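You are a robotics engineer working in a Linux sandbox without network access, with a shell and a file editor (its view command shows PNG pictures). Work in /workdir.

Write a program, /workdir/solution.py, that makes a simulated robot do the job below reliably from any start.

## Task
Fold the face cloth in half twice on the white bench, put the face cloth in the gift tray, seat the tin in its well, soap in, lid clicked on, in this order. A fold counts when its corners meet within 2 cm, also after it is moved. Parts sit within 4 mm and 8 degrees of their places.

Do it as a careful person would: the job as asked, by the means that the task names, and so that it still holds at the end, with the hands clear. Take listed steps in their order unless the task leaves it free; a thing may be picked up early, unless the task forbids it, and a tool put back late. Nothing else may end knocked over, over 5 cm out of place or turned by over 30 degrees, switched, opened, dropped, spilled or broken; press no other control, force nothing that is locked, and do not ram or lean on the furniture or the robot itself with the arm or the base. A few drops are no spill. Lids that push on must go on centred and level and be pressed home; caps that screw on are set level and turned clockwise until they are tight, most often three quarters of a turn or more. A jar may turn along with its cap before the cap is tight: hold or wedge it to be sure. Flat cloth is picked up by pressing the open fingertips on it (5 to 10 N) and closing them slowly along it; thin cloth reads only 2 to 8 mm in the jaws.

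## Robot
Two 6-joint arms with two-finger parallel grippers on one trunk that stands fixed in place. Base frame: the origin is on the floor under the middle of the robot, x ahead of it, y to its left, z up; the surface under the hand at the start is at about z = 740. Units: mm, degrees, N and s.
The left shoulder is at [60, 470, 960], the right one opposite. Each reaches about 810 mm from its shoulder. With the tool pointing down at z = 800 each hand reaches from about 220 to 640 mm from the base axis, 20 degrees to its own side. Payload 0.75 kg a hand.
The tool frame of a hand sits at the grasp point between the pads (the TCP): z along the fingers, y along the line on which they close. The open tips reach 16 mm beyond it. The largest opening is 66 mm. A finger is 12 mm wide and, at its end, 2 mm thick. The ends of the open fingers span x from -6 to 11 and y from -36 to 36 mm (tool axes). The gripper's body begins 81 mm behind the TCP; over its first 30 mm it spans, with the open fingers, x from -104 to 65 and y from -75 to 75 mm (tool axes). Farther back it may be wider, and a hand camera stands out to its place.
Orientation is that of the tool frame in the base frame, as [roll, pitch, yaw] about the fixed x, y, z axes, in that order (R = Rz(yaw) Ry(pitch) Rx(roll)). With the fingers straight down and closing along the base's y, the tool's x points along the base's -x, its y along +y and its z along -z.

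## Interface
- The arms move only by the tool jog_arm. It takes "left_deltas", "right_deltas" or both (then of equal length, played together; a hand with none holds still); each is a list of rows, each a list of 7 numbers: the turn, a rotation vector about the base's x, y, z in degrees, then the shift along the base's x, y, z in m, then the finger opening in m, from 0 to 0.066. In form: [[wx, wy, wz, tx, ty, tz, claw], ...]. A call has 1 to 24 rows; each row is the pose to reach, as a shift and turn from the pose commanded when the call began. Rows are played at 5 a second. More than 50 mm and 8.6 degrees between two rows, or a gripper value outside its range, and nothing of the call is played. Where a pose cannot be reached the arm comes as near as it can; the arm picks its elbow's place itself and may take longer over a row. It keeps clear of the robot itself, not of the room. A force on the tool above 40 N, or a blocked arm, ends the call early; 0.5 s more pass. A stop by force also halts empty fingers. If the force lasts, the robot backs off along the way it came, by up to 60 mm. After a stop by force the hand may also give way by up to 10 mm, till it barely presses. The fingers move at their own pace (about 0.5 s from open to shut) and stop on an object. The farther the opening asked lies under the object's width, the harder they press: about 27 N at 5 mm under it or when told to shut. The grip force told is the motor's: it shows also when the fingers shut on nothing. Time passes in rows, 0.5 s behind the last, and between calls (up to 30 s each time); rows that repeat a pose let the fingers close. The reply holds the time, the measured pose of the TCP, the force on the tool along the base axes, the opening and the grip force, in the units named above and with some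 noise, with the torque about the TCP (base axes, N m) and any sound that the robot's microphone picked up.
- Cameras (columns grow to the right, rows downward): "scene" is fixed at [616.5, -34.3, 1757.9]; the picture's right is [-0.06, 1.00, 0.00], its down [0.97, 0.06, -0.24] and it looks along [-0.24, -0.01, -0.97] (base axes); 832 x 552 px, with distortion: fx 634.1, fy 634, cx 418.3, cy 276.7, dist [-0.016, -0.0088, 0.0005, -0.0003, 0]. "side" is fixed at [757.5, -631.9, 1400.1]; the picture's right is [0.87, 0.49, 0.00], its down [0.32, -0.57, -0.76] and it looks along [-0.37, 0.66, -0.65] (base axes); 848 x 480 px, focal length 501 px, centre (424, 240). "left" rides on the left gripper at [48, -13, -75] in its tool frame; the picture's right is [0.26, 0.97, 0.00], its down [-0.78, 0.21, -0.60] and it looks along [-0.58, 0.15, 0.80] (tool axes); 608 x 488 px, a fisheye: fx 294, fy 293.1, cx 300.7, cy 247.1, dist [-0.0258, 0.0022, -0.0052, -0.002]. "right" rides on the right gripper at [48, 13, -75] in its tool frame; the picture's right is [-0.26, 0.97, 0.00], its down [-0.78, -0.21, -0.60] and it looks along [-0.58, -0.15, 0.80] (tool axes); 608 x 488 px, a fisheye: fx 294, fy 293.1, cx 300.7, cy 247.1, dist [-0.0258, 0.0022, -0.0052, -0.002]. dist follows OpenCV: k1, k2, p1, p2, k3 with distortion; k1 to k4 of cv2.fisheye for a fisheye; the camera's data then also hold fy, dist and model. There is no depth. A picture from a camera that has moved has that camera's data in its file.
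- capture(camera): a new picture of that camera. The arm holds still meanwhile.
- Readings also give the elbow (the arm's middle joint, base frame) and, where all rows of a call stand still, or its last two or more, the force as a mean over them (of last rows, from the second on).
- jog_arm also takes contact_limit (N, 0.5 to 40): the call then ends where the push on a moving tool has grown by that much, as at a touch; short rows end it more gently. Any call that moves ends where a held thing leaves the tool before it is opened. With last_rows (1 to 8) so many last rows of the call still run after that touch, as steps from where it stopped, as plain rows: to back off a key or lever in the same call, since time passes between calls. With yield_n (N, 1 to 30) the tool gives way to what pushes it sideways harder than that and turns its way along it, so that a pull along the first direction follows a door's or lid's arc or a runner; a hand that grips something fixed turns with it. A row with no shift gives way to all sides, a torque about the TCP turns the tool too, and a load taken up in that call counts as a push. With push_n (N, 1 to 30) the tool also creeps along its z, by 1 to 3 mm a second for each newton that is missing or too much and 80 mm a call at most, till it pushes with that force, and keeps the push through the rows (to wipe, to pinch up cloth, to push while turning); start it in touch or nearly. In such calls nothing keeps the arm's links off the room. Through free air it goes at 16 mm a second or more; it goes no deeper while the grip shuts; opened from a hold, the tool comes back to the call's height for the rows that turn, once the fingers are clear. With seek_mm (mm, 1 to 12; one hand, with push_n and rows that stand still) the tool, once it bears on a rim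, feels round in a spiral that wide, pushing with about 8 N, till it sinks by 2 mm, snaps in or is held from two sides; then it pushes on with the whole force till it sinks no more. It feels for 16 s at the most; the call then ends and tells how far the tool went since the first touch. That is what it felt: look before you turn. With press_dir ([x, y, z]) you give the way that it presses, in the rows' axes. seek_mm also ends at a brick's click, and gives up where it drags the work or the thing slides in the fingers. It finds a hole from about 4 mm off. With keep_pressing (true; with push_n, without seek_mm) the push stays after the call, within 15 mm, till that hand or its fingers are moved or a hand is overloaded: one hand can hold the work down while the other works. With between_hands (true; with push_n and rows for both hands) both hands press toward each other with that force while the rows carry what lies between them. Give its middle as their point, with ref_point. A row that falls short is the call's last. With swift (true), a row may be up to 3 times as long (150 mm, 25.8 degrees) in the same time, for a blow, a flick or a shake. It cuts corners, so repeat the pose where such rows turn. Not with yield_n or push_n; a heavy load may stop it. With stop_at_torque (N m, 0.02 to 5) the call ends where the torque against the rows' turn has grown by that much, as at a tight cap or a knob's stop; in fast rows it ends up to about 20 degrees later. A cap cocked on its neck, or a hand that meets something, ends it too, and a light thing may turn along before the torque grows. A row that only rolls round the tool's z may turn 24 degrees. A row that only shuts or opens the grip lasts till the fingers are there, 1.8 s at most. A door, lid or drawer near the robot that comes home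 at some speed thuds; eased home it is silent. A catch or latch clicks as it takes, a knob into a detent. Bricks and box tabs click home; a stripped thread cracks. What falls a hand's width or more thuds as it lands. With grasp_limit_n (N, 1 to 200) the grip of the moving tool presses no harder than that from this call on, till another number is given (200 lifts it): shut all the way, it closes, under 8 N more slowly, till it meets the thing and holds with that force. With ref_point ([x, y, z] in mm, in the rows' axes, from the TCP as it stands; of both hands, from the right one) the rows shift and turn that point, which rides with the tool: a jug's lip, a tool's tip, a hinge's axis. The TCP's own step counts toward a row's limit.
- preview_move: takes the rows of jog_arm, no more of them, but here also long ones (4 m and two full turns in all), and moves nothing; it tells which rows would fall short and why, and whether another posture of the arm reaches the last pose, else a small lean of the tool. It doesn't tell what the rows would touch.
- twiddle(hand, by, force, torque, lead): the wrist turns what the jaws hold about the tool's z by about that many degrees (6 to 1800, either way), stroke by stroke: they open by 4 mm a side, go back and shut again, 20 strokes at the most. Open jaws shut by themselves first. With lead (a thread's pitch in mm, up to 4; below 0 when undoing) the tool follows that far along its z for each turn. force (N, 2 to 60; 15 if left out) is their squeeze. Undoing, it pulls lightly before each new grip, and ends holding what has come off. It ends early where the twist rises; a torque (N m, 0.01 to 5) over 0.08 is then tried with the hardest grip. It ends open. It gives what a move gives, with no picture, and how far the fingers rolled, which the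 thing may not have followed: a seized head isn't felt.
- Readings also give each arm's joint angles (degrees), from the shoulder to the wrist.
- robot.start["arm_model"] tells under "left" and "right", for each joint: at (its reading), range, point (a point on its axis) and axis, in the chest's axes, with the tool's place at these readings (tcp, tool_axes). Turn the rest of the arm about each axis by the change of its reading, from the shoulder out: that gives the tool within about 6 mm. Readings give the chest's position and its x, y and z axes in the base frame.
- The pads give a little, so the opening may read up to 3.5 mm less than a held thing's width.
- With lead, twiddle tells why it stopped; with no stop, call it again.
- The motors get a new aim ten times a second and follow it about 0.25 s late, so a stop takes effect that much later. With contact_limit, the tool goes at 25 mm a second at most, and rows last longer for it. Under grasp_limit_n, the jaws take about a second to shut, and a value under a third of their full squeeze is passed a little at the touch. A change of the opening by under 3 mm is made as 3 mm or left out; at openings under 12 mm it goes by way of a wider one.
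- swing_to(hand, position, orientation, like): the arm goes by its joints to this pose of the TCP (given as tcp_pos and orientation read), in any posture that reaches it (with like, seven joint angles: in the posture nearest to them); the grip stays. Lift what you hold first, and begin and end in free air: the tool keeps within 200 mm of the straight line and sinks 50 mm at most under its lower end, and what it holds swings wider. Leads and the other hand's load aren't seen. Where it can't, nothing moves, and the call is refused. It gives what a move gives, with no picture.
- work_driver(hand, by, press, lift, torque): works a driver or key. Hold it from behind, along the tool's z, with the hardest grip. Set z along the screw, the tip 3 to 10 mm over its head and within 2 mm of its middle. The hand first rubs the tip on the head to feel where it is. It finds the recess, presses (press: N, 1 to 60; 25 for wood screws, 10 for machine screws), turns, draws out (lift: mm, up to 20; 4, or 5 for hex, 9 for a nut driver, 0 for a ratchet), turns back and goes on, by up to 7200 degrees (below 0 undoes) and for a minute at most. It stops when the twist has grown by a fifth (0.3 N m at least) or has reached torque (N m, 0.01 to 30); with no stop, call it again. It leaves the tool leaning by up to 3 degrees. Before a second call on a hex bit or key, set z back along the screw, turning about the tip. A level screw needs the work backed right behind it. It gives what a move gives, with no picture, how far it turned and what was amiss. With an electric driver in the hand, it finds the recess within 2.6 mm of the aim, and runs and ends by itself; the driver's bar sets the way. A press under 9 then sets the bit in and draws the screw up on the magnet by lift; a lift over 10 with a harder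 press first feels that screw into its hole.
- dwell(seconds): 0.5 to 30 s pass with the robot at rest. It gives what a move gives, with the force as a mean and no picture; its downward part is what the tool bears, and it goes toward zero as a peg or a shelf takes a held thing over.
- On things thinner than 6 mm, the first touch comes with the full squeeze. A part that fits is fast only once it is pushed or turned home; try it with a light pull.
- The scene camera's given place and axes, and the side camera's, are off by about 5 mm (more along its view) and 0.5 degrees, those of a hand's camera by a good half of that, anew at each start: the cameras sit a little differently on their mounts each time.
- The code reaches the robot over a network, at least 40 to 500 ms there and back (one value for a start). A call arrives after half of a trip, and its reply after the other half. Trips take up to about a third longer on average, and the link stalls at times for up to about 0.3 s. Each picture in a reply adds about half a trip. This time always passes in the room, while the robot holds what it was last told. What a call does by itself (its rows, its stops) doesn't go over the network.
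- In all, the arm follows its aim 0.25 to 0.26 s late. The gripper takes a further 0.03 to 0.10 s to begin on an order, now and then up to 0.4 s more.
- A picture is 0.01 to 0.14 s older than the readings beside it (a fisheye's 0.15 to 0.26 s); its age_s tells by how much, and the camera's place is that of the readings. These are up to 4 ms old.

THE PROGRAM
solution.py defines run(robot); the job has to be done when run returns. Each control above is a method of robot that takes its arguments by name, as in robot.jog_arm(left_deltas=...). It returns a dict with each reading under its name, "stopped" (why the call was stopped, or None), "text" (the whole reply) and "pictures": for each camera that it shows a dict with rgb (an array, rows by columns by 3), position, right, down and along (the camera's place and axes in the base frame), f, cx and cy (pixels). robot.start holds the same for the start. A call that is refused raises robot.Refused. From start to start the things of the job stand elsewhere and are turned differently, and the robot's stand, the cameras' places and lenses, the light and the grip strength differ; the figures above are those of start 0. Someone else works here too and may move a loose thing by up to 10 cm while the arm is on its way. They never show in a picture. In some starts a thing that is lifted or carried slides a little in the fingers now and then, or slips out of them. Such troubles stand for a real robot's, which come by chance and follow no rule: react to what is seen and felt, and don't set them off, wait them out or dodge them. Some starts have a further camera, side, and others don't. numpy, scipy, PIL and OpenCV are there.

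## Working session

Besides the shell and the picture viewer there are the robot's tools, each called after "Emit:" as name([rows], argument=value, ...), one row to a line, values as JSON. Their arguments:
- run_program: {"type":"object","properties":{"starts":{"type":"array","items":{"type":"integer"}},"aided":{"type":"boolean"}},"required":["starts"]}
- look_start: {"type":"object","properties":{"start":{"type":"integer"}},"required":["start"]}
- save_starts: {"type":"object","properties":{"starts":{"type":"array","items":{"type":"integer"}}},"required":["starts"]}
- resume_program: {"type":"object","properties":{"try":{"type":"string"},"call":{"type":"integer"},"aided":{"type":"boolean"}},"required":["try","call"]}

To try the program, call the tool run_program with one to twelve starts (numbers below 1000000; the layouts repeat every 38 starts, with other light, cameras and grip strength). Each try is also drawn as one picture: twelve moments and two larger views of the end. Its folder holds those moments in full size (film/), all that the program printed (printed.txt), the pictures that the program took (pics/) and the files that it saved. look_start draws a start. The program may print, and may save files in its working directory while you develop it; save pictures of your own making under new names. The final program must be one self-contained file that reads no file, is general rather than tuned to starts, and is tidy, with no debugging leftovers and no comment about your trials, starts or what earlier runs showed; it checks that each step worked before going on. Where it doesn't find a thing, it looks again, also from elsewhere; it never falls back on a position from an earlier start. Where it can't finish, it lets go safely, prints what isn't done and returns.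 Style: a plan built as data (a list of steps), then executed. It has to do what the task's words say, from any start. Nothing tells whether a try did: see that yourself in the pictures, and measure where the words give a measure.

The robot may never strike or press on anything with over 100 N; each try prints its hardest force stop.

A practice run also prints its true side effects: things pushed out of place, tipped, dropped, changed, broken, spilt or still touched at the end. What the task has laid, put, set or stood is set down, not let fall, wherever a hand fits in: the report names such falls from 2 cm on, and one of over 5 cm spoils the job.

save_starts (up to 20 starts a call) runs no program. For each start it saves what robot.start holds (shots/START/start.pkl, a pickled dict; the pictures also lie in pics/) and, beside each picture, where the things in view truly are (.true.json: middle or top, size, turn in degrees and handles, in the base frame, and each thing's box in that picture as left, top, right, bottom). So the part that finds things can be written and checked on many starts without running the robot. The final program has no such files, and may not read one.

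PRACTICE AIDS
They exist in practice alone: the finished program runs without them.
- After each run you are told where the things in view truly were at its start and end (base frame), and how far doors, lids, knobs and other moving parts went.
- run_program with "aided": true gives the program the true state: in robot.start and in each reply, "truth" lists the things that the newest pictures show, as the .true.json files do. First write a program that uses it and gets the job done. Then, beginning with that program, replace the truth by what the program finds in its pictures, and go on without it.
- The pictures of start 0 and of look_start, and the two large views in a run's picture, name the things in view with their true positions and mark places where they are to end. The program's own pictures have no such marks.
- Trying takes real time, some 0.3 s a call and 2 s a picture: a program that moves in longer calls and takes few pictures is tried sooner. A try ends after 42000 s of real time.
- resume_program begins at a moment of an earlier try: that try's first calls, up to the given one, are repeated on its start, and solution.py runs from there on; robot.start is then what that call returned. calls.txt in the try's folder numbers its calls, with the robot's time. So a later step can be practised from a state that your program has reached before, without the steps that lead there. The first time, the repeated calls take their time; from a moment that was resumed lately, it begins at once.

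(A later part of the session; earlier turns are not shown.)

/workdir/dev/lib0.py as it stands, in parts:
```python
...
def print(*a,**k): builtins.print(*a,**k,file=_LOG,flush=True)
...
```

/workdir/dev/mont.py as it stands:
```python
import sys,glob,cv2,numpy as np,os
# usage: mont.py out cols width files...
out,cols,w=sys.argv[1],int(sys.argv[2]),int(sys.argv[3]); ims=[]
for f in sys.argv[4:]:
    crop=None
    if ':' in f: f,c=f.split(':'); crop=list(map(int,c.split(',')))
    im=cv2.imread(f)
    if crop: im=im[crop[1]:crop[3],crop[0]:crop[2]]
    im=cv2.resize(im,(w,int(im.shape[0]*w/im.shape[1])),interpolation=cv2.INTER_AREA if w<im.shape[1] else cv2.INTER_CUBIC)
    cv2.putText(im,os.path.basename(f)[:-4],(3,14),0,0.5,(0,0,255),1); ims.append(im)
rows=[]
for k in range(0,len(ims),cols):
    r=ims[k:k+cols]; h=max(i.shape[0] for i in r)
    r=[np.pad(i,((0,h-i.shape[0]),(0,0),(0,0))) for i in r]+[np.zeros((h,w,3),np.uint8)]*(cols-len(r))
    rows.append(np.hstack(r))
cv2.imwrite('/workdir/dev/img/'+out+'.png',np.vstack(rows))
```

View /workdir/start0/pics/000_scene.png

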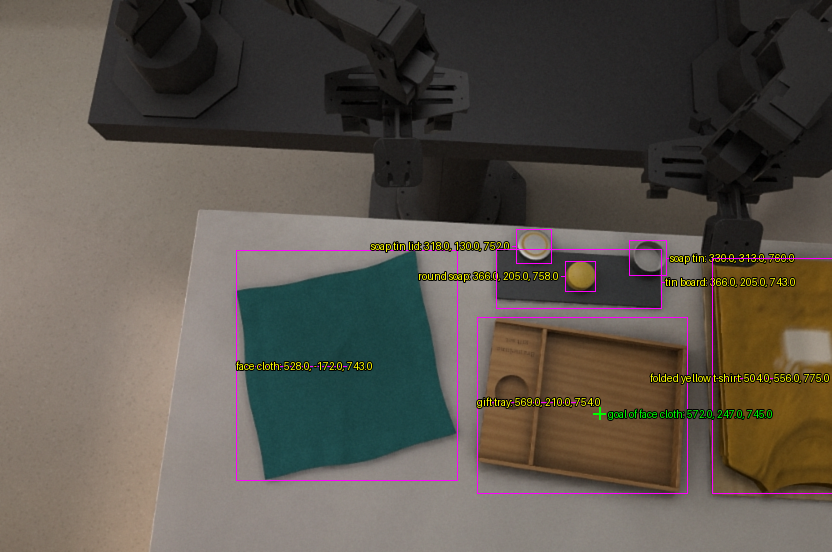

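```bash
cd /workdir; cat dev/layouts.txt; python3 -c "
import json
d=json.load(open('shots/0/pics/000_scene.true.json'))
print(json.dumps(d)[:3000])"; ls shots/0/pics; python3 dev/mont.py a 3 560 shots/0/pics/000_left.png shots/0/pics/000_right.png shots/0/pics/000_side.png shots/5/pics/000_left.png shots/5/pics/000_right.png shots/5/pics/000_scene.png
```

```text
0 ['scene', 'right', 'left', 'side'] [ 616.5  -34.3 1757.9] [0.1, -0.0, 960.0] [331.5, 254.8, 1049.0] [276.6, -82.6, 1071.0]
     face cloth [528.0, -172.0, 743.0] None None  [[333.0, -66.0, 743.0], [420.0, -355.0, 743.0], [712.0, -274.0, 743.0], [626.0, 15.0, 743.0]]
     white bench [680.0, 190.0, 740.0] [1250.0, 790.0] -90.0  
     gift tray [572.0, 247.0, 745.0] [215.0, 210.0] -95.0  
     gift tray [569.0, 210.0, 754.0] [302.0, 222.0, 28.0] -95.0 0 
     soap tin [330.0, 313.0, 760.0] [52.0, 52.0, 28.0] -129.0 0 
     round soap [366.0, 205.0, 758.0] [44.0, 44.0, 24.0] 90.0 0 
     soap tin lid [318.0, 130.0, 752.0] [58.0, 56.0, 13.0] -172.0 10 
     tin board [366.0, 205.0, 743.0] [270.0, 85.0, 6.0] -90.0 0 
     folded yellow t-shirt [504.0, 556.0, 775.0] [286.0, 372.0, 20.0] -89.0 0 
1 ['scene', 'right', 'left', 'side'] [ 617.5    8.4 1752.8] [-0.1, 0.0, 959.9] [324.4, 140.9, 1022.3] [276.8, -82.5, 1065.2]
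     face cloth [504.0, -229.0, 743.0] None None  [[309.0, -124.0, 743.0], [396.0, -413.0, 743.0], [689.0, -330.0, 743.0], [601.0, -41.0, 743.0]]
     white bench [630.0, 140.0, 740.0] [1250.0, 790.0] -90.0  
     gift tray [532.0, 207.0, 745.0] [215.0, 210.0] -90.0  
     gift tray [532.0, 169.0, 754.0] [302.0, 222.0, 28.0] -90.0 0 
     soap tin [289.0, 269.0, 760.0] [52.0, 52.0, 28.0] 101.0 0 
     round soap [316.0, 155.0, 758.0] [44.0, 44.0, 24.0] 90.0 0 
     soap tin lid [293.0, 33.0, 752.0] [58.0, 56.0, 13.0] 10.0 11 
     tin board [316.0, 155.0, 743.0] [270.0, 85.0, 6.0] -90.0 0 
2 ['scene', 'right', 'left', 'side'] [ 626.    92.4 1762.9] [-0.0, -0.1, 959.9] [319.2, 361.1, 1006.6] [286.8, -19.4, 1047.4]
     face cloth [535.0, -55.0, 743.0] None None  [[354.0, 73.0, 743.0], [406.0, -224.0, 743.0], [706.0, -178.0, 743.0], [654.0, 119.0, 743.0]]
     white bench [680.0, 290.0, 740.0] [1250.0, 790.0] -90.0  
     gift tray [560.0, 337.0, 745.0] [215.0, 210.0] -95.0  
     gift tray [557.0, 300.0, 754.0] [302.0, 222.0, 28.0] -95.0 0 
     soap tin [366.0, 395.0, 760.0] [52.0, 52.0, 28.0] 90.0 0 
     round soap [366.0, 305.0, 758.0] [44.0, 44.0, 24.0] 90.0 0 
     soap tin lid [340.0, 192.0, 752.0] [58.0, 56.0, 13.0] 126.0 0 
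     tin board [366.0, 305.0, 743.0] [270.0, 85.0, 6.0] -90.0 0 
     folded yellow t-shirt [503.0, 656.0, 775.0] [286.0, 372.0, 20.0] -89.0 0 
     folded yellow t-shirt [520.0, 661.0, 755.0] [286.0, 372.0, 20.0] -91.0 0 
     shirt board [510.0, 660.0, 743.0] [300.0, 370.0, 6.0] -90.0 0 
3 ['scene', 'right', 'left', 'side'] [ 210.5  185.8 1746.8] [-0.1, 0.1, 960.0] [389.9, 258.5, 989.3] [344.3, -73.6, 1021.7]
     face cloth [547.0, -192.0, 743.0] None None  [[358.0, -76.0, 743.0], [430.0, -370.0, 743.0], [726.0, -303.0, 743.0], [654.0, -10.0, 743.0]]
     white bench [680.0, 190.0, 740.0] [1250.0, 790.0] -90.0  
     gift tray [585.0, 233.0, 745.0] [215.0, 210.0] -105.0  
     gift tray [575.0, 197.0, 754.0] [302.0, 222.0, 28.0] -105.0 0 
     soap tin [311.0, 336.0, 758.0] [52.0, 52.0, 28.0] 29.0 10 
     round soap [366.0, 205.0, 758.0] [44.0, 44.0, 24.0] 90.0 0 
     soap tin lid [332.0, 109.0, 752.0] [58.0, 56.0, 13.0] -157.0 0 
     tin board [366.0, 205.0, 743.0] [270.0, 85.0, 6.0] -90.0 0 
     folded yellow t-shirt [503.0, 556.0, 775.0] [286.0, 372.0, 20.0] -89.0 0 
     folded yellow t-shirt [520.0, 561.0, 755.0] [286.0, 372.0, 20.0] -91.0 0 
     shirt board [510.0, 560.0, 743.0] [300.0, 370.0, 6.0] -90.0 0 
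4 ['scene', 'right', 'left', 'side'] [ 680.2   14.3 1748.4] [0.0, 0.2, 960.0] [353.3, 364.9, 980.7] [286.4, 3.8, 948.4]
     face cloth [502.0, -126.0, 743.0] None None  [[343.0, 29.0, 743.0], [348.0, -273.0, 743.0], [652.0, -274.0, 743.0], [647.0, 28.0, 743.0]]
     white bench [680.0, 290.0, 740.0] [1250.0, 790.0] -90.0  
     gift tray [564.0, 348.0, 745.0] [215.0, 210.0] -90.0  
     gift tray [564.0, 311.0, 754.0] [302.0, 222.0, 28.0] -90.0 0 
     soap tin [352.0, 421.0, 760.0] [52.0, 52.0, 28.0] 68.0 0 
     round soap [366.0, 305.0, 758.0] [44.0, 44.0, 24.0] 90.0 0 
     soap tin lid [331.0, 190.0, 752.0] [58.0, 56.0, 13.0] 15.0 11 
     tin board [366.0, 305.0, 743.0] [270.0, 85.0, 6.0] -90.0 0 
     folded yellow t-shirt [503.0, 656.0, 775.0] [286.0, 372.0, 20.0] -89.0 0 
     folded yellow t-shirt [520.0, 661.0, 755.0] [286.0, 372.0, 20.0] -91.0 0 
     shirt board [510.0, 660.0, 743.0] [300.0, 370.0, 6.0] -90.0 0 
5 ['scene', 'right', 'left', 'side'] [ 645.7  205.1 1747.7] [-0.1, 0.0, 959.9] [375.3, 355.9, 1066.3] [346.6, -59.0, 1024.4]
     face cloth [569.0, -114.0, 743.0] None None  [[411.0, 41.0, 743.0], [414.0, -261.0, 743.0], [718.0, -263.0, 743.0], [714.0, 39.0, 743.0]]
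     white bench [730.0, 290.0, 740.0] [1250.0, 790.0] -90.0  
     gift tray [622.0, 327.0, 745.0] [215.0, 210.0] -88.0  
     gift tray [623.0, 290.0, 754.0] [302.0, 222.0, 28.0] -88.0 0 
     soap tin [409.0, 383.0, 760.0] [52.0, 52.0, 28.0] 87.0 0 
     round soap [404.0, 293.0, 758.0] [44.0, 44.0, 24.0] 87.0 0 
     soap tin lid [399.0, 203.0, 752.0] [58.0, 56.0, 13.0] 87.0 0 
     tin board [404.0, 293.0, 743.0] [270.0, 85.0, 6.0] -93.0 0 
6 ['scene', 'right', 'left', 'side'] [ 389.8  -96.2 1774.8] [-0.0, 0.1, 959.8] [395.5, 239.7, 1017.9] [335.9, -106.9, 1021.7]
     face cloth [519.0, -187.0, 743.0] None None  [[345.0, -311.0, 743.0], [646.0, -355.0, 743.0], [684.0, -56.0, 743.0], [384.0, -12.0, 743.0]]
     white bench [680.0, 190.0, 740.0] [1250.0, 790.0] -90.0  
     gift tray [579.0, 236.0, 745.0] [215.0, 210.0] -94.0  
     gift tray [577.0, 199.0, 754.0] [302.0, 222.0, 28.0] -94.0 0 
     soap tin [333.0, 311.0, 760.0] [52.0, 52.0, 28.0] 63.0 0 
     round soap [366.0, 205.0, 758.0] [44.0, 44.0, 24.0] 90.0 0 
     soap tin lid [315.0, 105.0, 751.0] [58.0, 56.0, 13.0] 104.0 10 
     tin board [366.0, 205.0, 743.0] [270.0, 85.0, 6.0] -90.0 0 
     folded yellow t-shirt [504.0, 556.0, 775.0] [286.0, 372.0, 20.0] -89.0 0 
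     folded yellow t-shirt [521.0, 561.0, 755.0] [286.0, 372.0, 20.0] -91.0 0 
     shirt board [510.0, 560.0, 743.0] [300.0, 370.0, 6.0] -90.0 0 
7 ['scene', 'right', 'left', 'side'] [ 693.4 -196.6 1713.1] [-0.1, -0.0, 960.0] [349.1, 230.6, 1017.7] [336.0, -106.3, 1017.5]
     face cloth [561.0, -174.0, 743.0] None None  [[403.0, -19.0, 743.0], [406.0, -321.0, 743.0], [710.0, -323.0, 743.0], [706.0, -21.0, 743.0]]
     white bench [680.0, 190.0, 740.0] [1250.0, 790.0] -90.0  
     gift tray [570.0, 228.0, 745.0] [215.0, 210.0] -99.0  
     gift tray [564.0, 191.0, 754.0] [302.0, 222.0, 28.0] -99.0 0 
     soap tin [363.0, 273.0, 760.0] [52.0, 52.0, 28.0] 89.0 0 
     round soap [361.0, 183.0, 758.0] [44.0, 44.0, 24.0] 89.0 0 
     soap tin lid [316.0, 55.0, 750.0] [58.0, 56.0, 13.0] -169.0 8 
     tin board [361.0, 183.0, 743.0] [270.0, 85.0, 6.0] -91.0 0 
     folded yellow t-shirt [504.0, 556.0, 775.0] [286.0, 372.0, 20.0] -89.0 0 
8 ['scene', 'right', 'left', 'side'] [ 606.5 -147.6 1748.3] [0.1, -0.1, 959.9] [313.9, 164.2, 1063.4] [335.6, -106.7, 981.3]
     face cloth [515.0, -216.0, 743.0] None None  [[352.0, -65.0, 743.0], [365.0, -367.0, 743.0], [668.0, -361.0, 743.0], [656.0, -59.0, 743.0]]
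     white bench [680.0, 190.0, 740.0] [1250.0, 790.0] -90.0  
     gift tray [564.0, 229.0, 745.0] [215.0, 210.0] -83.0  
     gift tray [569.0, 191.0, 754.0] [302.0, 222.0, 28.0] -83.0 0 
     soap tin [286.0, 289.0, 756.0] [52.0, 52.0, 28.0] -81.0 12 
     round soap [351.0, 195.0, 758.0] [44.0, 44.0, 24.0] 90.0 0 
     soap tin lid [317.0, 109.0, 752.0] [58.0, 56.0, 13.0] -119.0 0 
     tin board [351.0, 195.0, 743.0] [270.0, 85.0, 6.0] -90.0 0 
9 ['scene', 'right', 'left', 'side'] [ 260.1  164.1 1802.9] [-0.0, 0.2, 959.9] [400.8, 414.5, 974.0] [350.8, -15.4, 987.9]
     face cloth [456.0, -69.0, 743.0] None None  [[299.0, 87.0, 743.0], [300.0, -215.0, 743.0], [604.0, -219.0, 743.0], [602.0, 83.0, 743.0]]
     white bench [630.0, 290.0, 740.0] [1250.0, 790.0] -90.0  
     gift tray [520.0, 356.0, 745.0] [215.0, 210.0] -91.0  
     gift tray [519.0, 318.0, 754.0] [302.0, 222.0, 28.0] -91.0 0 
     soap tin [289.0, 445.0, 759.0] [52.0, 52.0, 28.0] -29.0 13 
     round soap [316.0, 305.0, 758.0] [44.0, 44.0, 24.0] 90.0 0 
     soap tin lid [274.0, 185.0, 751.0] [58.0, 56.0, 13.0] -123.0 9 
     tin board [316.0, 305.0, 743.0] [270.0, 85.0, 6.0] -90.0 0 
     folded yellow t-shirt [453.0, 656.0, 775.0] [286.0, 372.0, 20.0] -89.0 0 
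     folded yellow t-shirt [470.0, 661.0, 755.0] [286.0, 372.0, 20.0] -91.0 0 
     shirt board [460.0, 660.0, 743.0] [300.0, 370.0, 6.0] -90.0 0 
10 ['scene', 'right', 'left', 'side'] [ 689.8 -150.2 1724.4] [-0.1, 0.1, 960.2] [341.2, 242.7, 1054.2] [339.7, -93.2, 1030.9]
     face cloth [541.0, -204.0, 743.0] None None  [[366.0, -326.0, 743.0], [665.0, -374.0, 743.0], [707.0, -75.0, 743.0], [408.0, -27.0, 743.0]]
     white bench [680.0, 190.0, 740.0] [1250.0, 790.0] -90.0  
     gift tray [573.0, 240.0, 745.0] [215.0, 210.0] -90.0  
     gift tray [573.0, 202.0, 754.0] [302.0, 222.0, 28.0] -90.0 0 
     soap tin [324.0, 330.0, 760.0] [52.0, 52.0, 28.0] 124.0 0 
     round soap [366.0, 205.0, 758.0] [44.0, 44.0, 24.0] 90.0 0 
     soap tin lid [343.0, 114.0, 752.0] [58.0, 56.0, 13.0] -164.0 0 
     tin board [366.0, 205.0, 743.0] [270.0, 85.0, 6.0] -90.0 0 
     folded yellow t-shirt [504.0, 556.0, 775.0] [286.0, 372.0, 20.0] -89.0 0 
11 ['scene', 'right', 'left', 'side'] [ 568.1 -118.2 1762.5] [0.1, -0.1, 960.0] [360.5, 263.3, 992.8] [335.6, -106.9, 1013.0]
     face cloth [516.0, -167.0, 743.0] None None  [[356.0, -14.0, 743.0], [363.0, -316.0, 743.0], [667.0, -314.0, 743.0], [659.0, -12.0, 743.0]]
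     white bench [680.0, 190.0, 740.0] [1250.0, 790.0] -90.0  
     gift tray [556.0, 244.0, 745.0] [215.0, 210.0] -86.0  
     gift tray [558.0, 207.0, 754.0] [302.0, 222.0, 28.0] -86.0 0 
     soap tin [325.0, 339.0, 760.0] [52.0, 52.0, 28.0] -92.0 0 
     round soap [366.0, 205.0, 758.0] [44.0, 44.0, 24.0] 90.0 0 
     soap tin lid [366.0, 115.0, 752.0] [58.0, 56.0, 13.0] 90.0 0 
     tin board [366.0, 205.0, 743.0] [270.0, 85.0, 6.0] -90.0 0 
     folded yellow t-shirt [504.0, 556.0, 775.0] [286.0, 372.0, 20.0] -89.0 0 
     folded yellow t-shirt [521.0, 561.0, 755.0] [286.0, 372.0, 20.0] -91.0 0 
     shirt board [510.0, 560.0, 743.0] [300.0, 370.0, 6.0] -90.0 0 
12 ['scene', 'right', 'left', 'side'] [ 710.6  -90.7 2095.7] [0.1, -0.1, 960.0] [386.8, 274.5, 981.5] [281.5, -63.5, 1068.4]
     face cloth [496.0, -126.0, 743.0] None None  [[314.0, 1.0, 743.0], [368.0, -296.0, 743.0], [668.0, -248.0, 743.0], [614.0, 49.0, 743.0]]
     white bench [680.0, 240.0, 740.0] [1250.0, 790.0] -90.0  
     gift tray [584.0, 296.0, 745.0] [215.0, 210.0] -96.0  
     gift tray [580.0, 259.0, 754.0] [302.0, 222.0, 28.0] -96.0 0 
     soap tin [366.0, 345.0, 760.0] [52.0, 52.0, 28.0] 90.0 0 
     round soap [366.0, 255.0, 758.0] [44.0, 44.0, 24.0] 90.0 0 
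     soap tin lid [332.0, 175.0, 752.0] [58.0, 56.0, 13.0] -69.0 0 
     tin board [366.0, 255.0, 743.0] [270.0, 85.0, 6.0] -90.0 0 
     folded yellow t-shirt [504.0, 606.0, 775.0] [286.0, 372.0, 20.0] -89.0 0 
     folded yellow t-shirt [521.0, 611.0, 755.0] [286.0, 372.0, 20.0] -91.0 0 
     shirt board [510.0, 610.0, 743.0] [300.0, 370.0, 6.0] -90.0 0 
13 ['scene', 'right', 'left', 'side'] [ 483.4  -46.1 1786.3] [0.1, 0.1, 960.0] [364.6, 336.4, 1069.0] [286.7, -5.0, 948.6]
     face cloth [450.0, -85.0, 743.0] None None  [[250.0, 11.0, 743.0], [351.0, -273.0, 743.0], [639.0, -177.0, 743.0], [538.0, 107.0, 743.0]]
     white bench [630.0, 290.0, 740.0] [1250.0, 790.0] -90.0  
     gift tray [538.0, 345.0, 745.0] [215.0, 210.0] -96.0  
     gift tray [534.0, 308.0, 754.0] [302.0, 222.0, 28.0] -96.0 0 
     soap tin [283.0, 389.0, 760.0] [52.0, 52.0, 28.0] 67.0 0 
     round soap [313.0, 313.0, 758.0] [44.0, 44.0, 24.0] 89.0 0 
     soap tin lid [292.0, 196.0, 752.0] [58.0, 56.0, 13.0] 141.0 0 
     tin board [313.0, 313.0, 743.0] [270.0, 85.0, 6.0] -91.0 0 
     folded yellow t-shirt [453.0, 656.0, 775.0] [286.0, 372.0, 20.0] -89.0 0 
14 ['scene', 'right', 'left', 'side'] [ 833.2  -69.4 2093. ] [0.1, -0.0, 960.0] [365.5, 371.9, 985.5] [286.2, 8.3, 948.4]
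     face cloth [570.0, -78.0, 743.0] None None  [[404.0, -212.0, 743.0], [707.0, -238.0, 743.0], [727.0, 63.0, 743.0], [424.0, 89.0, 743.0]]
     white bench [730.0, 290.0, 740.0] [1250.0, 790.0] -90.0  
     gift tray [619.0, 330.0, 745.0] [215.0, 210.0] -83.0  
     gift tray [623.0, 292.0, 754.0] [302.0, 222.0, 28.0] -83.0 0 
     soap tin [375.0, 446.0, 759.0] [52.0, 52.0, 28.0] -20.0 12 
     round soap [416.0, 305.0, 758.0] [44.0, 44.0, 24.0] 90.0 0 
     soap tin lid [383.0, 217.0, 752.0] [58.0, 56.0, 13.0] -54.0 0 
     tin board [416.0, 305.0, 743.0] [270.0, 85.0, 6.0] -90.0 0 
     folded yellow t-shirt [554.0, 656.0, 775.0] [286.0, 372.0, 20.0] -89.0 0 
     folded yellow t-shirt [571.0, 661.0, 755.0] [286.0, 372.0, 20.0] -91.0 0 
     shirt board [560.0, 660.0, 743.0] [300.0, 370.0, 6.0] -90.0 0 
15 ['scene', 'right', 'left', 'side'] [ 614.6  132.5 1748.9] [-0.1, -0.0, 960.2] [350.2, 288.6, 1071.4] [285.4, -39.1, 1074.6]
     face cloth [480.0, -226.0, 743.0] None None  [[315.0, -78.0, 743.0], [332.0, -380.0, 743.0], [636.0, -368.0, 743.0], [618.0, -66.0, 743.0]]
     white bench [680.0, 190.0, 740.0] [1250.0, 790.0] -90.0  
     gift tray [572.0, 248.0, 745.0] [215.0, 210.0] -85.0  
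     gift tray [575.0, 211.0, 754.0] [302.0, 222.0, 28.0] -85.0 0 
     soap tin [332.0, 336.0, 760.0] [52.0, 52.0, 28.0] -1.0 0 
     round soap [349.0, 231.0, 758.0] [44.0, 44.0, 24.0] 88.0 0 
     soap tin lid [347.0, 141.0, 752.0] [58.0, 56.0, 13.0] 88.0 0 
     tin board [349.0, 231.0, 743.0] [270.0, 85.0, 6.0] -92.0 0 
     folded yellow t-shirt [503.0, 556.0, 775.0] [286.0, 372.0, 20.0] -89.0 0 
     folded yellow t-shirt [520.0, 561.0, 755.0] [286.0, 372.0, 20.0] -91.0 0 
16 ['scene', 'right', 'left', 'side'] [ 732.8 -133.8 1708.3] [-0.1, 0.0, 960.1] [413.3, 285.7, 1005.8] [274.5, -90.1, 1067.0]
     face cloth [510.0, -221.0, 743.0] None None  [[323.0, -102.0, 743.0], [390.0, -397.0, 743.0], [687.0, -335.0, 743.0], [620.0, -41.0, 743.0]]
     white bench [680.0, 190.0, 740.0] [1250.0, 790.0] -90.0  
     gift tray [579.0, 232.0, 745.0] [215.0, 210.0] -102.0  
     gift tray [572.0, 195.0, 754.0] [302.0, 222.0, 28.0] -102.0 0 
     soap tin [366.0, 295.0, 760.0] [52.0, 52.0, 28.0] 90.0 0 
     round soap [366.0, 205.0, 758.0] [44.0, 44.0, 24.0] 90.0 0 
     soap tin lid [317.0, 132.0, 751.0] [58.0, 56.0, 13.0] 95.0 10 
     tin board [366.0, 205.0, 743.0] [270.0, 85.0, 6.0] -90.0 0 
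     folded yellow t-shirt [503.0, 556.0, 775.0] [286.0, 372.0, 20.0] -89.0 0 
     folded yellow t-shirt [520.0, 561.0, 755.0] [286.0, 372.0, 20.0] -91.0 0 
     shirt board [510.0, 560.0, 743.0] [300.0, 370.0, 6.0] -90.0 0 
17 ['scene', 'right', 'left', 'side'] [ 255.9 -189.7 1775.4] [0.1, -0.0, 960.0] [373.0, 248.0, 1070.1] [332.4, -116.8, 1003.3]
     face cloth [486.0, -248.0, 743.0] None None  [[281.0, -165.0, 743.0], [399.0, -442.0, 743.0], [681.0, -328.0, 743.0], [562.0, -51.0, 743.0]]
< truncated lines 189-253 >
...]
     white bench [680.0, 190.0, 740.0] [1250.0, 790.0] -90.0  
     gift tray [546.0, 251.0, 745.0] [215.0, 210.0] -90.0  
     gift tray [546.0, 213.0, 754.0] [302.0, 222.0, 28.0] -90.0 0 
     soap tin [311.0, 321.0, 758.0] [52.0, 52.0, 28.0] -91.0 10 
     round soap [364.0, 214.0, 758.0] [44.0, 44.0, 24.0] 90.0 0 
     soap tin lid [316.0, 144.0, 752.0] [58.0, 56.0, 13.0] -168.0 11 
     tin board [364.0, 214.0, 743.0] [270.0, 85.0, 6.0] -90.0 0 
     folded yellow t-shirt [504.0, 556.0, 775.0] [286.0, 372.0, 20.0] -89.0 0 
     folded yellow t-shirt [521.0, 561.0, 755.0] [286.0, 372.0, 20.0] -91.0 0 
     shirt board [510.0, 560.0, 743.0] [300.0, 370.0, 6.0] -90.0 0 
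24 ['scene', 'right', 'left', 'side'] [ 225.3  227.8 1758.5] [-0.2, -0.0, 960.0] [429.9, 374.5, 997.7] [282.4, -58.8, 1067.5]
     face cloth [525.0, -134.0, 743.0] None None  [[320.0, -49.0, 743.0], [437.0, -328.0, 743.0], [719.0, -215.0, 743.0], [602.0, 63.0, 743.0]]
     white bench [680.0, 240.0, 740.0] [1250.0, 790.0] -90.0  
     gift tray [542.0, 279.0, 745.0] [215.0, 210.0] -87.0  
     gift tray [544.0, 242.0, 754.0] [302.0, 222.0, 28.0] -87.0 0 
     soap tin [318.0, 389.0, 759.0] [52.0, 52.0, 28.0] -126.0 13 
     round soap [366.0, 255.0, 758.0] [44.0, 44.0, 24.0] 90.0 0 
     soap tin lid [352.0, 175.0, 752.0] [58.0, 56.0, 13.0] 71.0 0 
     tin board [366.0, 255.0, 743.0] [270.0, 85.0, 6.0] -90.0 0 
     folded yellow t-shirt [504.0, 606.0, 775.0] [286.0, 372.0, 20.0] -89.0 0 
     folded yellow t-shirt [521.0, 611.0, 755.0] [286.0, 372.0, 20.0] -91.0 0 
     shirt board [510.0, 610.0, 743.0] [300.0, 370.0, 6.0] -90.0 0 
25 ['scene', 'right', 'left', 'side'] [ 623.7  -32.5 1763. ] [-0.1, -0.1, 960.0] [337.9, 247.9, 1068.3] [335.1, -108.6, 977.7]
     face cloth [550.0, -177.0, 743.0] None None  [[342.0, -100.0, 743.0], [470.0, -374.0, 743.0], [747.0, -251.0, 743.0], [620.0, 22.0, 743.0]]
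     white bench [680.0, 190.0, 740.0] [1250.0, 790.0] -90.0  
     gift tray [563.0, 239.0, 745.0] [215.0, 210.0] -92.0  
     gift tray [561.0, 201.0, 754.0] [302.0, 222.0, 28.0] -92.0 0 
     soap tin [333.0, 354.0, 758.0] [52.0, 52.0, 28.0] 178.0 9 
     round soap [366.0, 205.0, 758.0] [44.0, 44.0, 24.0] 90.0 0 
     soap tin lid [318.0, 123.0, 752.0] [58.0, 56.0, 13.0] 29.0 10 
     tin board [366.0, 205.0, 743.0] [270.0, 85.0, 6.0] -90.0 0 
26 ['scene', 'right', 'left', 'side'] [ 499.6  128.1 1797.2] [0.1, -0.3, 960.0] [319.2, 371.8, 1043.5] [285.6, 15.5, 948.6]
     face cloth [521.0, -64.0, 743.0] None None  [[360.0, 88.0, 743.0], [369.0, -214.0, 743.0], [673.0, -210.0, 743.0], [663.0, 92.0, 743.0]]
     white bench [680.0, 290.0, 740.0] [1250.0, 790.0] -90.0  
     gift tray [568.0, 325.0, 745.0] [215.0, 210.0] -91.0  
     gift tray [567.0, 288.0, 754.0] [302.0, 222.0, 28.0] -91.0 0 
     soap tin [337.0, 445.0, 760.0] [52.0, 52.0, 28.0] -170.0 0 
     round soap [355.0, 335.0, 758.0] [44.0, 44.0, 24.0] 90.0 0 
     soap tin lid [335.0, 206.0, 752.0] [58.0, 56.0, 13.0] -51.0 11 
     tin board [355.0, 335.0, 743.0] [270.0, 85.0, 6.0] -90.0 0 
     folded yellow t-shirt [503.0, 656.0, 775.0] [286.0, 372.0, 20.0] -89.0 0 
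27 ['scene', 'right', 'left', 'side'] [ 631.4   38.8 2120.8] [-0.0, -0.0, 960.1] [453.3, 373.0, 1029.9] [349.2, -39.8, 1029.4]
     face cloth [471.0, -132.0, 743.0] None None  [[305.0, 15.0, 743.0], [324.0, -287.0, 743.0], [628.0, -273.0, 743.0], [608.0, 28.0, 743.0]]
     white bench [680.0, 190.0, 740.0] [1250.0, 790.0] -90.0  
     gift tray [538.0, 258.0, 745.0] [215.0, 210.0] -89.0  
     gift tray [538.0, 220.0, 754.0] [302.0, 222.0, 28.0] -89.0 0 
     soap tin [314.0, 293.0, 758.0] [52.0, 52.0, 28.0] 49.0 11 
     round soap [366.0, 205.0, 758.0] [44.0, 44.0, 24.0] 90.0 0 
     soap tin lid [346.0, 118.0, 752.0] [58.0, 56.0, 13.0] 8.0 0 
     folded yellow t-shirt [504.0, 556.0, 775.0] [286.0, 372.0, 20.0] -89.0 0 
     folded yellow t-shirt [521.0, 561.0, 755.0] [286.0, 372.0, 20.0] -91.0 0 
     tin board [366.0, 205.0, 743.0] [270.0, 85.0, 6.0] -90.0 0 
     shirt board [510.0, 560.0, 743.0] [300.0, 370.0, 6.0] -90.0 0 
28 ['scene', 'right', 'left', 'side'] [ 215.2  166.  1747.7] [0.1, -0.1, 959.9] [441.9, 380.9, 1013.1] [348.9, -42.7, 1025.0]
     face cloth [498.0, -128.0, 743.0] None None  [[294.0, -43.0, 743.0], [409.0, -322.0, 743.0], [692.0, -212.0, 743.0], [577.0, 67.0, 743.0]]
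     white bench [680.0, 240.0, 740.0] [1250.0, 790.0] -90.0  
     gift tray [566.0, 284.0, 745.0] [215.0, 210.0] -97.0  
     gift tray [561.0, 247.0, 754.0] [302.0, 222.0, 28.0] -97.0 0 
     soap tin [313.0, 328.0, 758.0] [52.0, 52.0, 28.0] 12.0 11 
     round soap [366.0, 255.0, 758.0] [44.0, 44.0, 24.0] 90.0 0 
     soap tin lid [366.0, 165.0, 752.0] [58.0, 56.0, 13.0] 90.0 0 
     tin board [366.0, 255.0, 743.0] [270.0, 85.0, 6.0] -90.0 0 
     folded yellow t-shirt [503.0, 606.0, 775.0] [286.0, 372.0, 20.0] -89.0 0 
     folded yellow t-shirt [520.0, 611.0, 755.0] [286.0, 372.0, 20.0] -91.0 0 
     shirt board [510.0, 610.0, 743.0] [300.0, 370.0, 6.0] -90.0 0 
29 ['scene', 'right', 'left', 'side'] [ 628.3 -169.9 1744.1] [0.1, 0.1, 960.1] [403.7, 304.5, 978.1] [284.7, -42.9, 1057.5]
     face cloth [501.0, -223.0, 743.0] None None  [[307.0, -116.0, 743.0], [391.0, -406.0, 743.0], [685.0, -326.0, 743.0], [600.0, -37.0, 743.0]]
     white bench [680.0, 190.0, 740.0] [1250.0, 790.0] -90.0  
     gift tray [571.0, 241.0, 745.0] [215.0, 210.0] -98.0  
     gift tray [566.0, 204.0, 754.0] [302.0, 222.0, 28.0] -98.0 0 
     soap tin [301.0, 266.0, 758.0] [52.0, 52.0, 28.0] -138.0 10 
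     round soap [350.0, 175.0, 758.0] [44.0, 44.0, 24.0] 86.0 0 
     soap tin lid [344.0, 85.0, 752.0] [58.0, 56.0, 13.0] 86.0 0 
     tin board [350.0, 175.0, 743.0] [270.0, 85.0, 6.0] -94.0 0 
     folded yellow t-shirt [504.0, 556.0, 775.0] [286.0, 372.0, 20.0] -89.0 0 
     folded yellow t-shirt [521.0, 561.0, 755.0] [286.0, 372.0, 20.0] -91.0 0 
     shirt board [510.0, 560.0, 743.0] [300.0, 370.0, 6.0] -90.0 0 
30 ['scene', 'right', 'left', 'side'] [ 512.2  -13.8 1785. ] [-0.1, -0.0, 959.9] [343.4, 465.1, 977.4] [281.5, 48.0, 947.3]
     face cloth [464.0, -2.0, 743.0] None None  [[292.0, 138.0, 743.0], [324.0, -163.0, 743.0], [626.0, -136.0, 743.0], [594.0, 164.0, 743.0]]
     white bench [630.0, 340.0, 740.0] [1250.0, 790.0] -90.0  
     gift tray [490.0, 397.0, 745.0] [215.0, 210.0] -89.0  
     gift tray [491.0, 359.0, 754.0] [302.0, 222.0, 28.0] -89.0 0 
     soap tin [282.0, 424.0, 760.0] [52.0, 52.0, 28.0] 153.0 0 
     round soap [316.0, 355.0, 758.0] [44.0, 44.0, 24.0] 90.0 0 
     soap tin lid [275.0, 254.0, 752.0] [58.0, 56.0, 13.0] -152.0 0 
     tin board [316.0, 355.0, 743.0] [270.0, 85.0, 6.0] -90.0 0 
     folded yellow t-shirt [454.0, 706.0, 775.0] [286.0, 372.0, 20.0] -89.0 0 
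     folded yellow t-shirt [471.0, 711.0, 755.0] [286.0, 372.0, 20.0] -91.0 0 
     shirt board [460.0, 710.0, 743.0] [300.0, 370.0, 6.0] -90.0 0 
31 ['scene', 'right', 'left', 'side'] [  68.2  167.4 1720. ] [0.0, 0.0, 960.1] [355.6, 362.5, 996.3] [349.8, -36.4, 992.1]
     face cloth [434.0, -138.0, 743.0] None None  [[265.0, -268.0, 743.0], [566.0, -302.0, 743.0], [594.0, -1.0, 743.0], [293.0, 33.0, 743.0]]
     white bench [630.0, 240.0, 740.0] [1250.0, 790.0] -90.0  
     gift tray [518.0, 281.0, 745.0] [215.0, 210.0] -93.0  
     gift tray [516.0, 243.0, 754.0] [302.0, 222.0, 28.0] -93.0 0 
     soap tin [284.0, 339.0, 760.0] [52.0, 52.0, 28.0] 95.0 0 
     round soap [307.0, 265.0, 758.0] [44.0, 44.0, 24.0] 86.0 0 
     soap tin lid [301.0, 175.0, 752.0] [58.0, 56.0, 13.0] 86.0 0 
     tin board [307.0, 265.0, 743.0] [270.0, 85.0, 6.0] -94.0 0 
     folded yellow t-shirt [453.0, 606.0, 775.0] [286.0, 372.0, 20.0] -89.0 0 
     folded yellow t-shirt [470.0, 611.0, 755.0] [286.0, 372.0, 20.0] -91.0 0 
     shirt board [460.0, 610.0, 743.0] [300.0, 370.0, 6.0] -90.0 0 
32 ['scene', 'right', 'left', 'side'] [ 701.9  -21.2 1745. ] [-0.2, -0.0, 960.1] [336.1, 362.7, 1067.6] [286.0, -35.2, 1071.1]
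     face cloth [486.0, -108.0, 743.0] None None  [[303.0, 16.0, 743.0], [360.0, -280.0, 743.0], [660.0, -228.0, 743.0], [601.0, 69.0, 743.0]]
     white bench [680.0, 290.0, 740.0] [1250.0, 790.0] -90.0  
     gift tray [587.0, 353.0, 745.0] [215.0, 210.0] -91.0  
     gift tray [587.0, 315.0, 754.0] [302.0, 222.0, 28.0] -91.0 0 
     soap tin [312.0, 419.0, 758.0] [52.0, 52.0, 28.0] -103.0 10 
     round soap [366.0, 305.0, 758.0] [44.0, 44.0, 24.0] 90.0 0 
     soap tin lid [344.0, 152.0, 750.0] [58.0, 56.0, 13.0] 107.0 8 
     tin board [366.0, 305.0, 743.0] [270.0, 85.0, 6.0] -90.0 0 
     folded yellow t-shirt [504.0, 656.0, 775.0] [286.0, 372.0, 20.0] -89.0 0 
33 ['scene', 'right', 'left', 'side'] [ 503.     5.9 1781.3] [0.0, -0.0, 959.9] [346.0, 372.4, 980.6] [286.6, 13.0, 995.3]
     face cloth [501.0, -93.0, 743.0] None None  [[333.0, 51.0, 743.0], [356.0, -250.0, 743.0], [660.0, -232.0, 743.0], [635.0, 69.0, 743.0]]
     white bench [680.0, 290.0, 740.0] [1250.0, 790.0] -90.0  
     gift tray [561.0, 332.0, 745.0] [215.0, 210.0] -86.0  
     gift tray [564.0, 294.0, 754.0] [302.0, 222.0, 28.0] -86.0 0 
     soap tin [341.0, 411.0, 760.0] [52.0, 52.0, 28.0] -123.0 0 
     round soap [348.0, 309.0, 758.0] [44.0, 44.0, 24.0] 87.0 0 
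     soap tin lid [343.0, 219.0, 752.0] [58.0, 56.0, 13.0] 87.0 0 
     tin board [348.0, 309.0, 743.0] [270.0, 85.0, 6.0] -93.0 0 
     folded yellow t-shirt [504.0, 656.0, 775.0] [286.0, 372.0, 20.0] -89.0 0 
     folded yellow t-shirt [521.0, 661.0, 755.0] [286.0, 372.0, 20.0] -91.0 0 
     shirt board [510.0, 660.0, 743.0] [300.0, 370.0, 6.0] -90.0 0 
34 ['scene', 'right', 'left', 'side'] [ 664.    -7.  1748.1] [0.1, 0.1, 960.1] [361.6, 271.0, 1034.0] [337.6, -100.2, 986.1]
     face cloth [495.0, -196.0, 743.0] None None  [[304.0, -83.0, 743.0], [381.0, -375.0, 743.0], [676.0, -304.0, 743.0], [599.0, -12.0, 743.0]]
     white bench [680.0, 190.0, 740.0] [1250.0, 790.0] -90.0  
     gift tray [560.0, 247.0, 745.0] [215.0, 210.0] -95.0  
     gift tray [557.0, 209.0, 754.0] [302.0, 222.0, 28.0] -95.0 0 
     soap tin [348.0, 319.0, 760.0] [52.0, 52.0, 28.0] -130.0 0 
     round soap [366.0, 205.0, 758.0] [44.0, 44.0, 24.0] 90.0 0 
     soap tin lid [335.0, 85.0, 751.0] [58.0, 56.0, 13.0] 18.0 10 
     tin board [366.0, 205.0, 743.0] [270.0, 85.0, 6.0] -90.0 0 
     folded yellow t-shirt [503.0, 556.0, 775.0] [286.0, 372.0, 20.0] -89.0 0 
     folded yellow t-shirt [520.0, 561.0, 755.0] [286.0, 372.0, 20.0] -91.0 0 
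     shirt board [510.0, 560.0, 743.0] [300.0, 370.0, 6.0] -90.0 0 
35 ['scene', 'right', 'left', 'side'] [ 666.1 -213.3 1719.9] [-0.1, 0.1, 960.1] [419.6, 371.5, 982.3] [345.6, -63.7, 1003.2]
     face cloth [539.0, -171.0, 743.0] None None  [[342.0, -70.0, 743.0], [435.0, -357.0, 743.0], [726.0, -268.0, 743.0], [632.0, 19.0, 743.0]]
     white bench [730.0, 240.0, 740.0] [1250.0, 790.0] -90.0  
     gift tray [606.0, 284.0, 745.0] [215.0, 210.0] -92.0  
     gift tray [605.0, 247.0, 754.0] [302.0, 222.0, 28.0] -92.0 0 
     soap tin [355.0, 372.0, 757.0] [52.0, 52.0, 28.0] -97.0 8 
     round soap [416.0, 255.0, 758.0] [44.0, 44.0, 24.0] 90.0 0 
     soap tin lid [380.0, 107.0, 750.0] [58.0, 56.0, 13.0] -105.0 7 
     tin board [416.0, 255.0, 743.0] [270.0, 85.0, 6.0] -90.0 0 
     folded yellow t-shirt [554.0, 606.0, 775.0] [286.0, 372.0, 20.0] -89.0 0 
     folded yellow t-shirt [571.0, 611.0, 755.0] [286.0, 372.0, 20.0] -91.0 0 
     shirt board [560.0, 610.0, 743.0] [300.0, 370.0, 6.0] -90.0 0 
36 ['scene', 'right', 'left', 'side'] [ 703.  -153.7 1723.1] [-0.0, 0.1, 959.9] [459.9, 370.1, 984.3] [341.9, -84.0, 980.1]
     face cloth [533.0, -148.0, 743.0] None None  [[358.0, -12.0, 743.0], [397.0, -311.0, 743.0], [698.0, -278.0, 743.0], [659.0, 21.0, 743.0]]
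     white bench [680.0, 190.0, 740.0] [1250.0, 790.0] -90.0  
     gift tray [558.0, 258.0, 745.0] [215.0, 210.0] -88.0  
     gift tray [560.0, 221.0, 754.0] [302.0, 222.0, 28.0] -88.0 0 
     soap tin [294.0, 304.0, 757.0] [52.0, 52.0, 28.0] 112.0 11 
     round soap [356.0, 215.0, 758.0] [44.0, 44.0, 24.0] 92.0 0 
     soap tin lid [308.0, 87.0, 750.0] [58.0, 56.0, 13.0] 37.0 7 
     folded yellow t-shirt [503.0, 556.0, 775.0] [286.0, 372.0, 20.0] -89.0 0 
     folded yellow t-shirt [520.0, 561.0, 755.0] [286.0, 372.0, 20.0] -91.0 0 
     tin board [356.0, 215.0, 743.0] [270.0, 85.0, 6.0] -88.0 0 
     shirt board [510.0, 560.0, 743.0] [300.0, 370.0, 6.0] -90.0 0 
37 ['scene', 'right', 'left', 'side'] [ 478.7  -69.  1789.6] [-0.0, -0.2, 960.0] [309.4, 173.2, 1080.8] [334.1, -112.2, 990.0]
     face cloth [532.0, -252.0, 743.0] None None  [[369.0, -102.0, 743.0], [382.0, -403.0, 743.0], [686.0, -396.0, 743.0], [672.0, -95.0, 743.0]]
     white bench [680.0, 140.0, 740.0] [1250.0, 790.0] -90.0  
     gift tray [575.0, 181.0, 745.0] [215.0, 210.0] -97.0  
     gift tray [571.0, 144.0, 754.0] [302.0, 222.0, 28.0] -97.0 0 
     soap tin [346.0, 227.0, 760.0] [52.0, 52.0, 28.0] 19.0 0 
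     round soap [366.0, 155.0, 758.0] [44.0, 44.0, 24.0] 90.0 0 
     soap tin lid [333.0, 16.0, 750.0] [58.0, 56.0, 13.0] 111.0 8 
     tin board [366.0, 155.0, 743.0] [270.0, 85.0, 6.0] -90.0 0 
{"time_s": 0.0, "things": [{"name": "face cloth", "centre": [528.0, -172.0, 743.0], "corners": [[333.0, -66.0, 743.0], [420.0, -355.0, 743.0], [712.0, -274.0, 743.0], [626.0, 15.0, 743.0]], "top_z": 745.0, "own_corners": [[333.0, -66.0, 743.0], [420.0, -355.0, 743.0], [712.0, -274.0, 743.0], [626.0, 15.0, 743.0]], "lies_open": 1.0, "box": [236, 250, 457, 480]}, {"name": "white bench", "top": [680.0, 190.0, 740.0], "size": [1250.0, 790.0], "yaw": -90.0}, {"name": "gift tray", "top": [572.0, 247.0, 745.0], "size": [215.0, 210.0], "yaw": -95.0}, {"name": "gift tray", "centre": [569.0, 210.0, 754.0], "size": [302.0, 222.0, 28.0], "yaw": -95.0, "tilt": 0, "foot_top_z": [740.0, 768.0], "box": [477, 317, 687, 493]}, {"name": "soap tin", "centre": [330.0, 313.0, 760.0], "size": [52.0, 52.0, 28.0], "yaw": -129.0, "tilt": 0, "foot_top_z": [746.0, 774.0], "box": [629, 240, 666, 275]}, {"name": "round soap", "centre": [366.0, 205.0, 758.0], "size": [44.0, 44.0, 24.0], "yaw": 90.0, "tilt": 0, "foot_top_z": [746.0, 770.0], "box": [565, 261, 595, 291]}, {"name": "soap tin lid", "centre": [318.0, 130.0, 752.0], "size": [58.0, 56.0, 13.0], "yaw": -172.0, "tilt": 10, "foot_top_z": [739.0, 764.0], "box": [516, 229, 551, 263]}, {"name": "tin board", "centre": [366.0, 205.0, 743.0], "size": [270.0, 85.0, 6.0], "yaw": -90.0, "tilt": 0, "foot_top_z": [740.0, 746.0], "box": [496, 249, 661, 308]}, {"name": "folded yellow t-shirt", "centre": [504.0, 556.0, 775.0], "size": [286.0, 372.0, 20.0], "yaw": -89.0, "tilt": 0, "foot_top_z": [766.0, 785.0], "box": [712, 258, 839, 493]}]}
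000_left.json
000_left.png
000_left.true.json
000_right.json
000_right.png
000_right.true.json
000_scene.json
000_scene.png
000_scene.true.json
000_side.json
000_side.png
000_side.true.json
```

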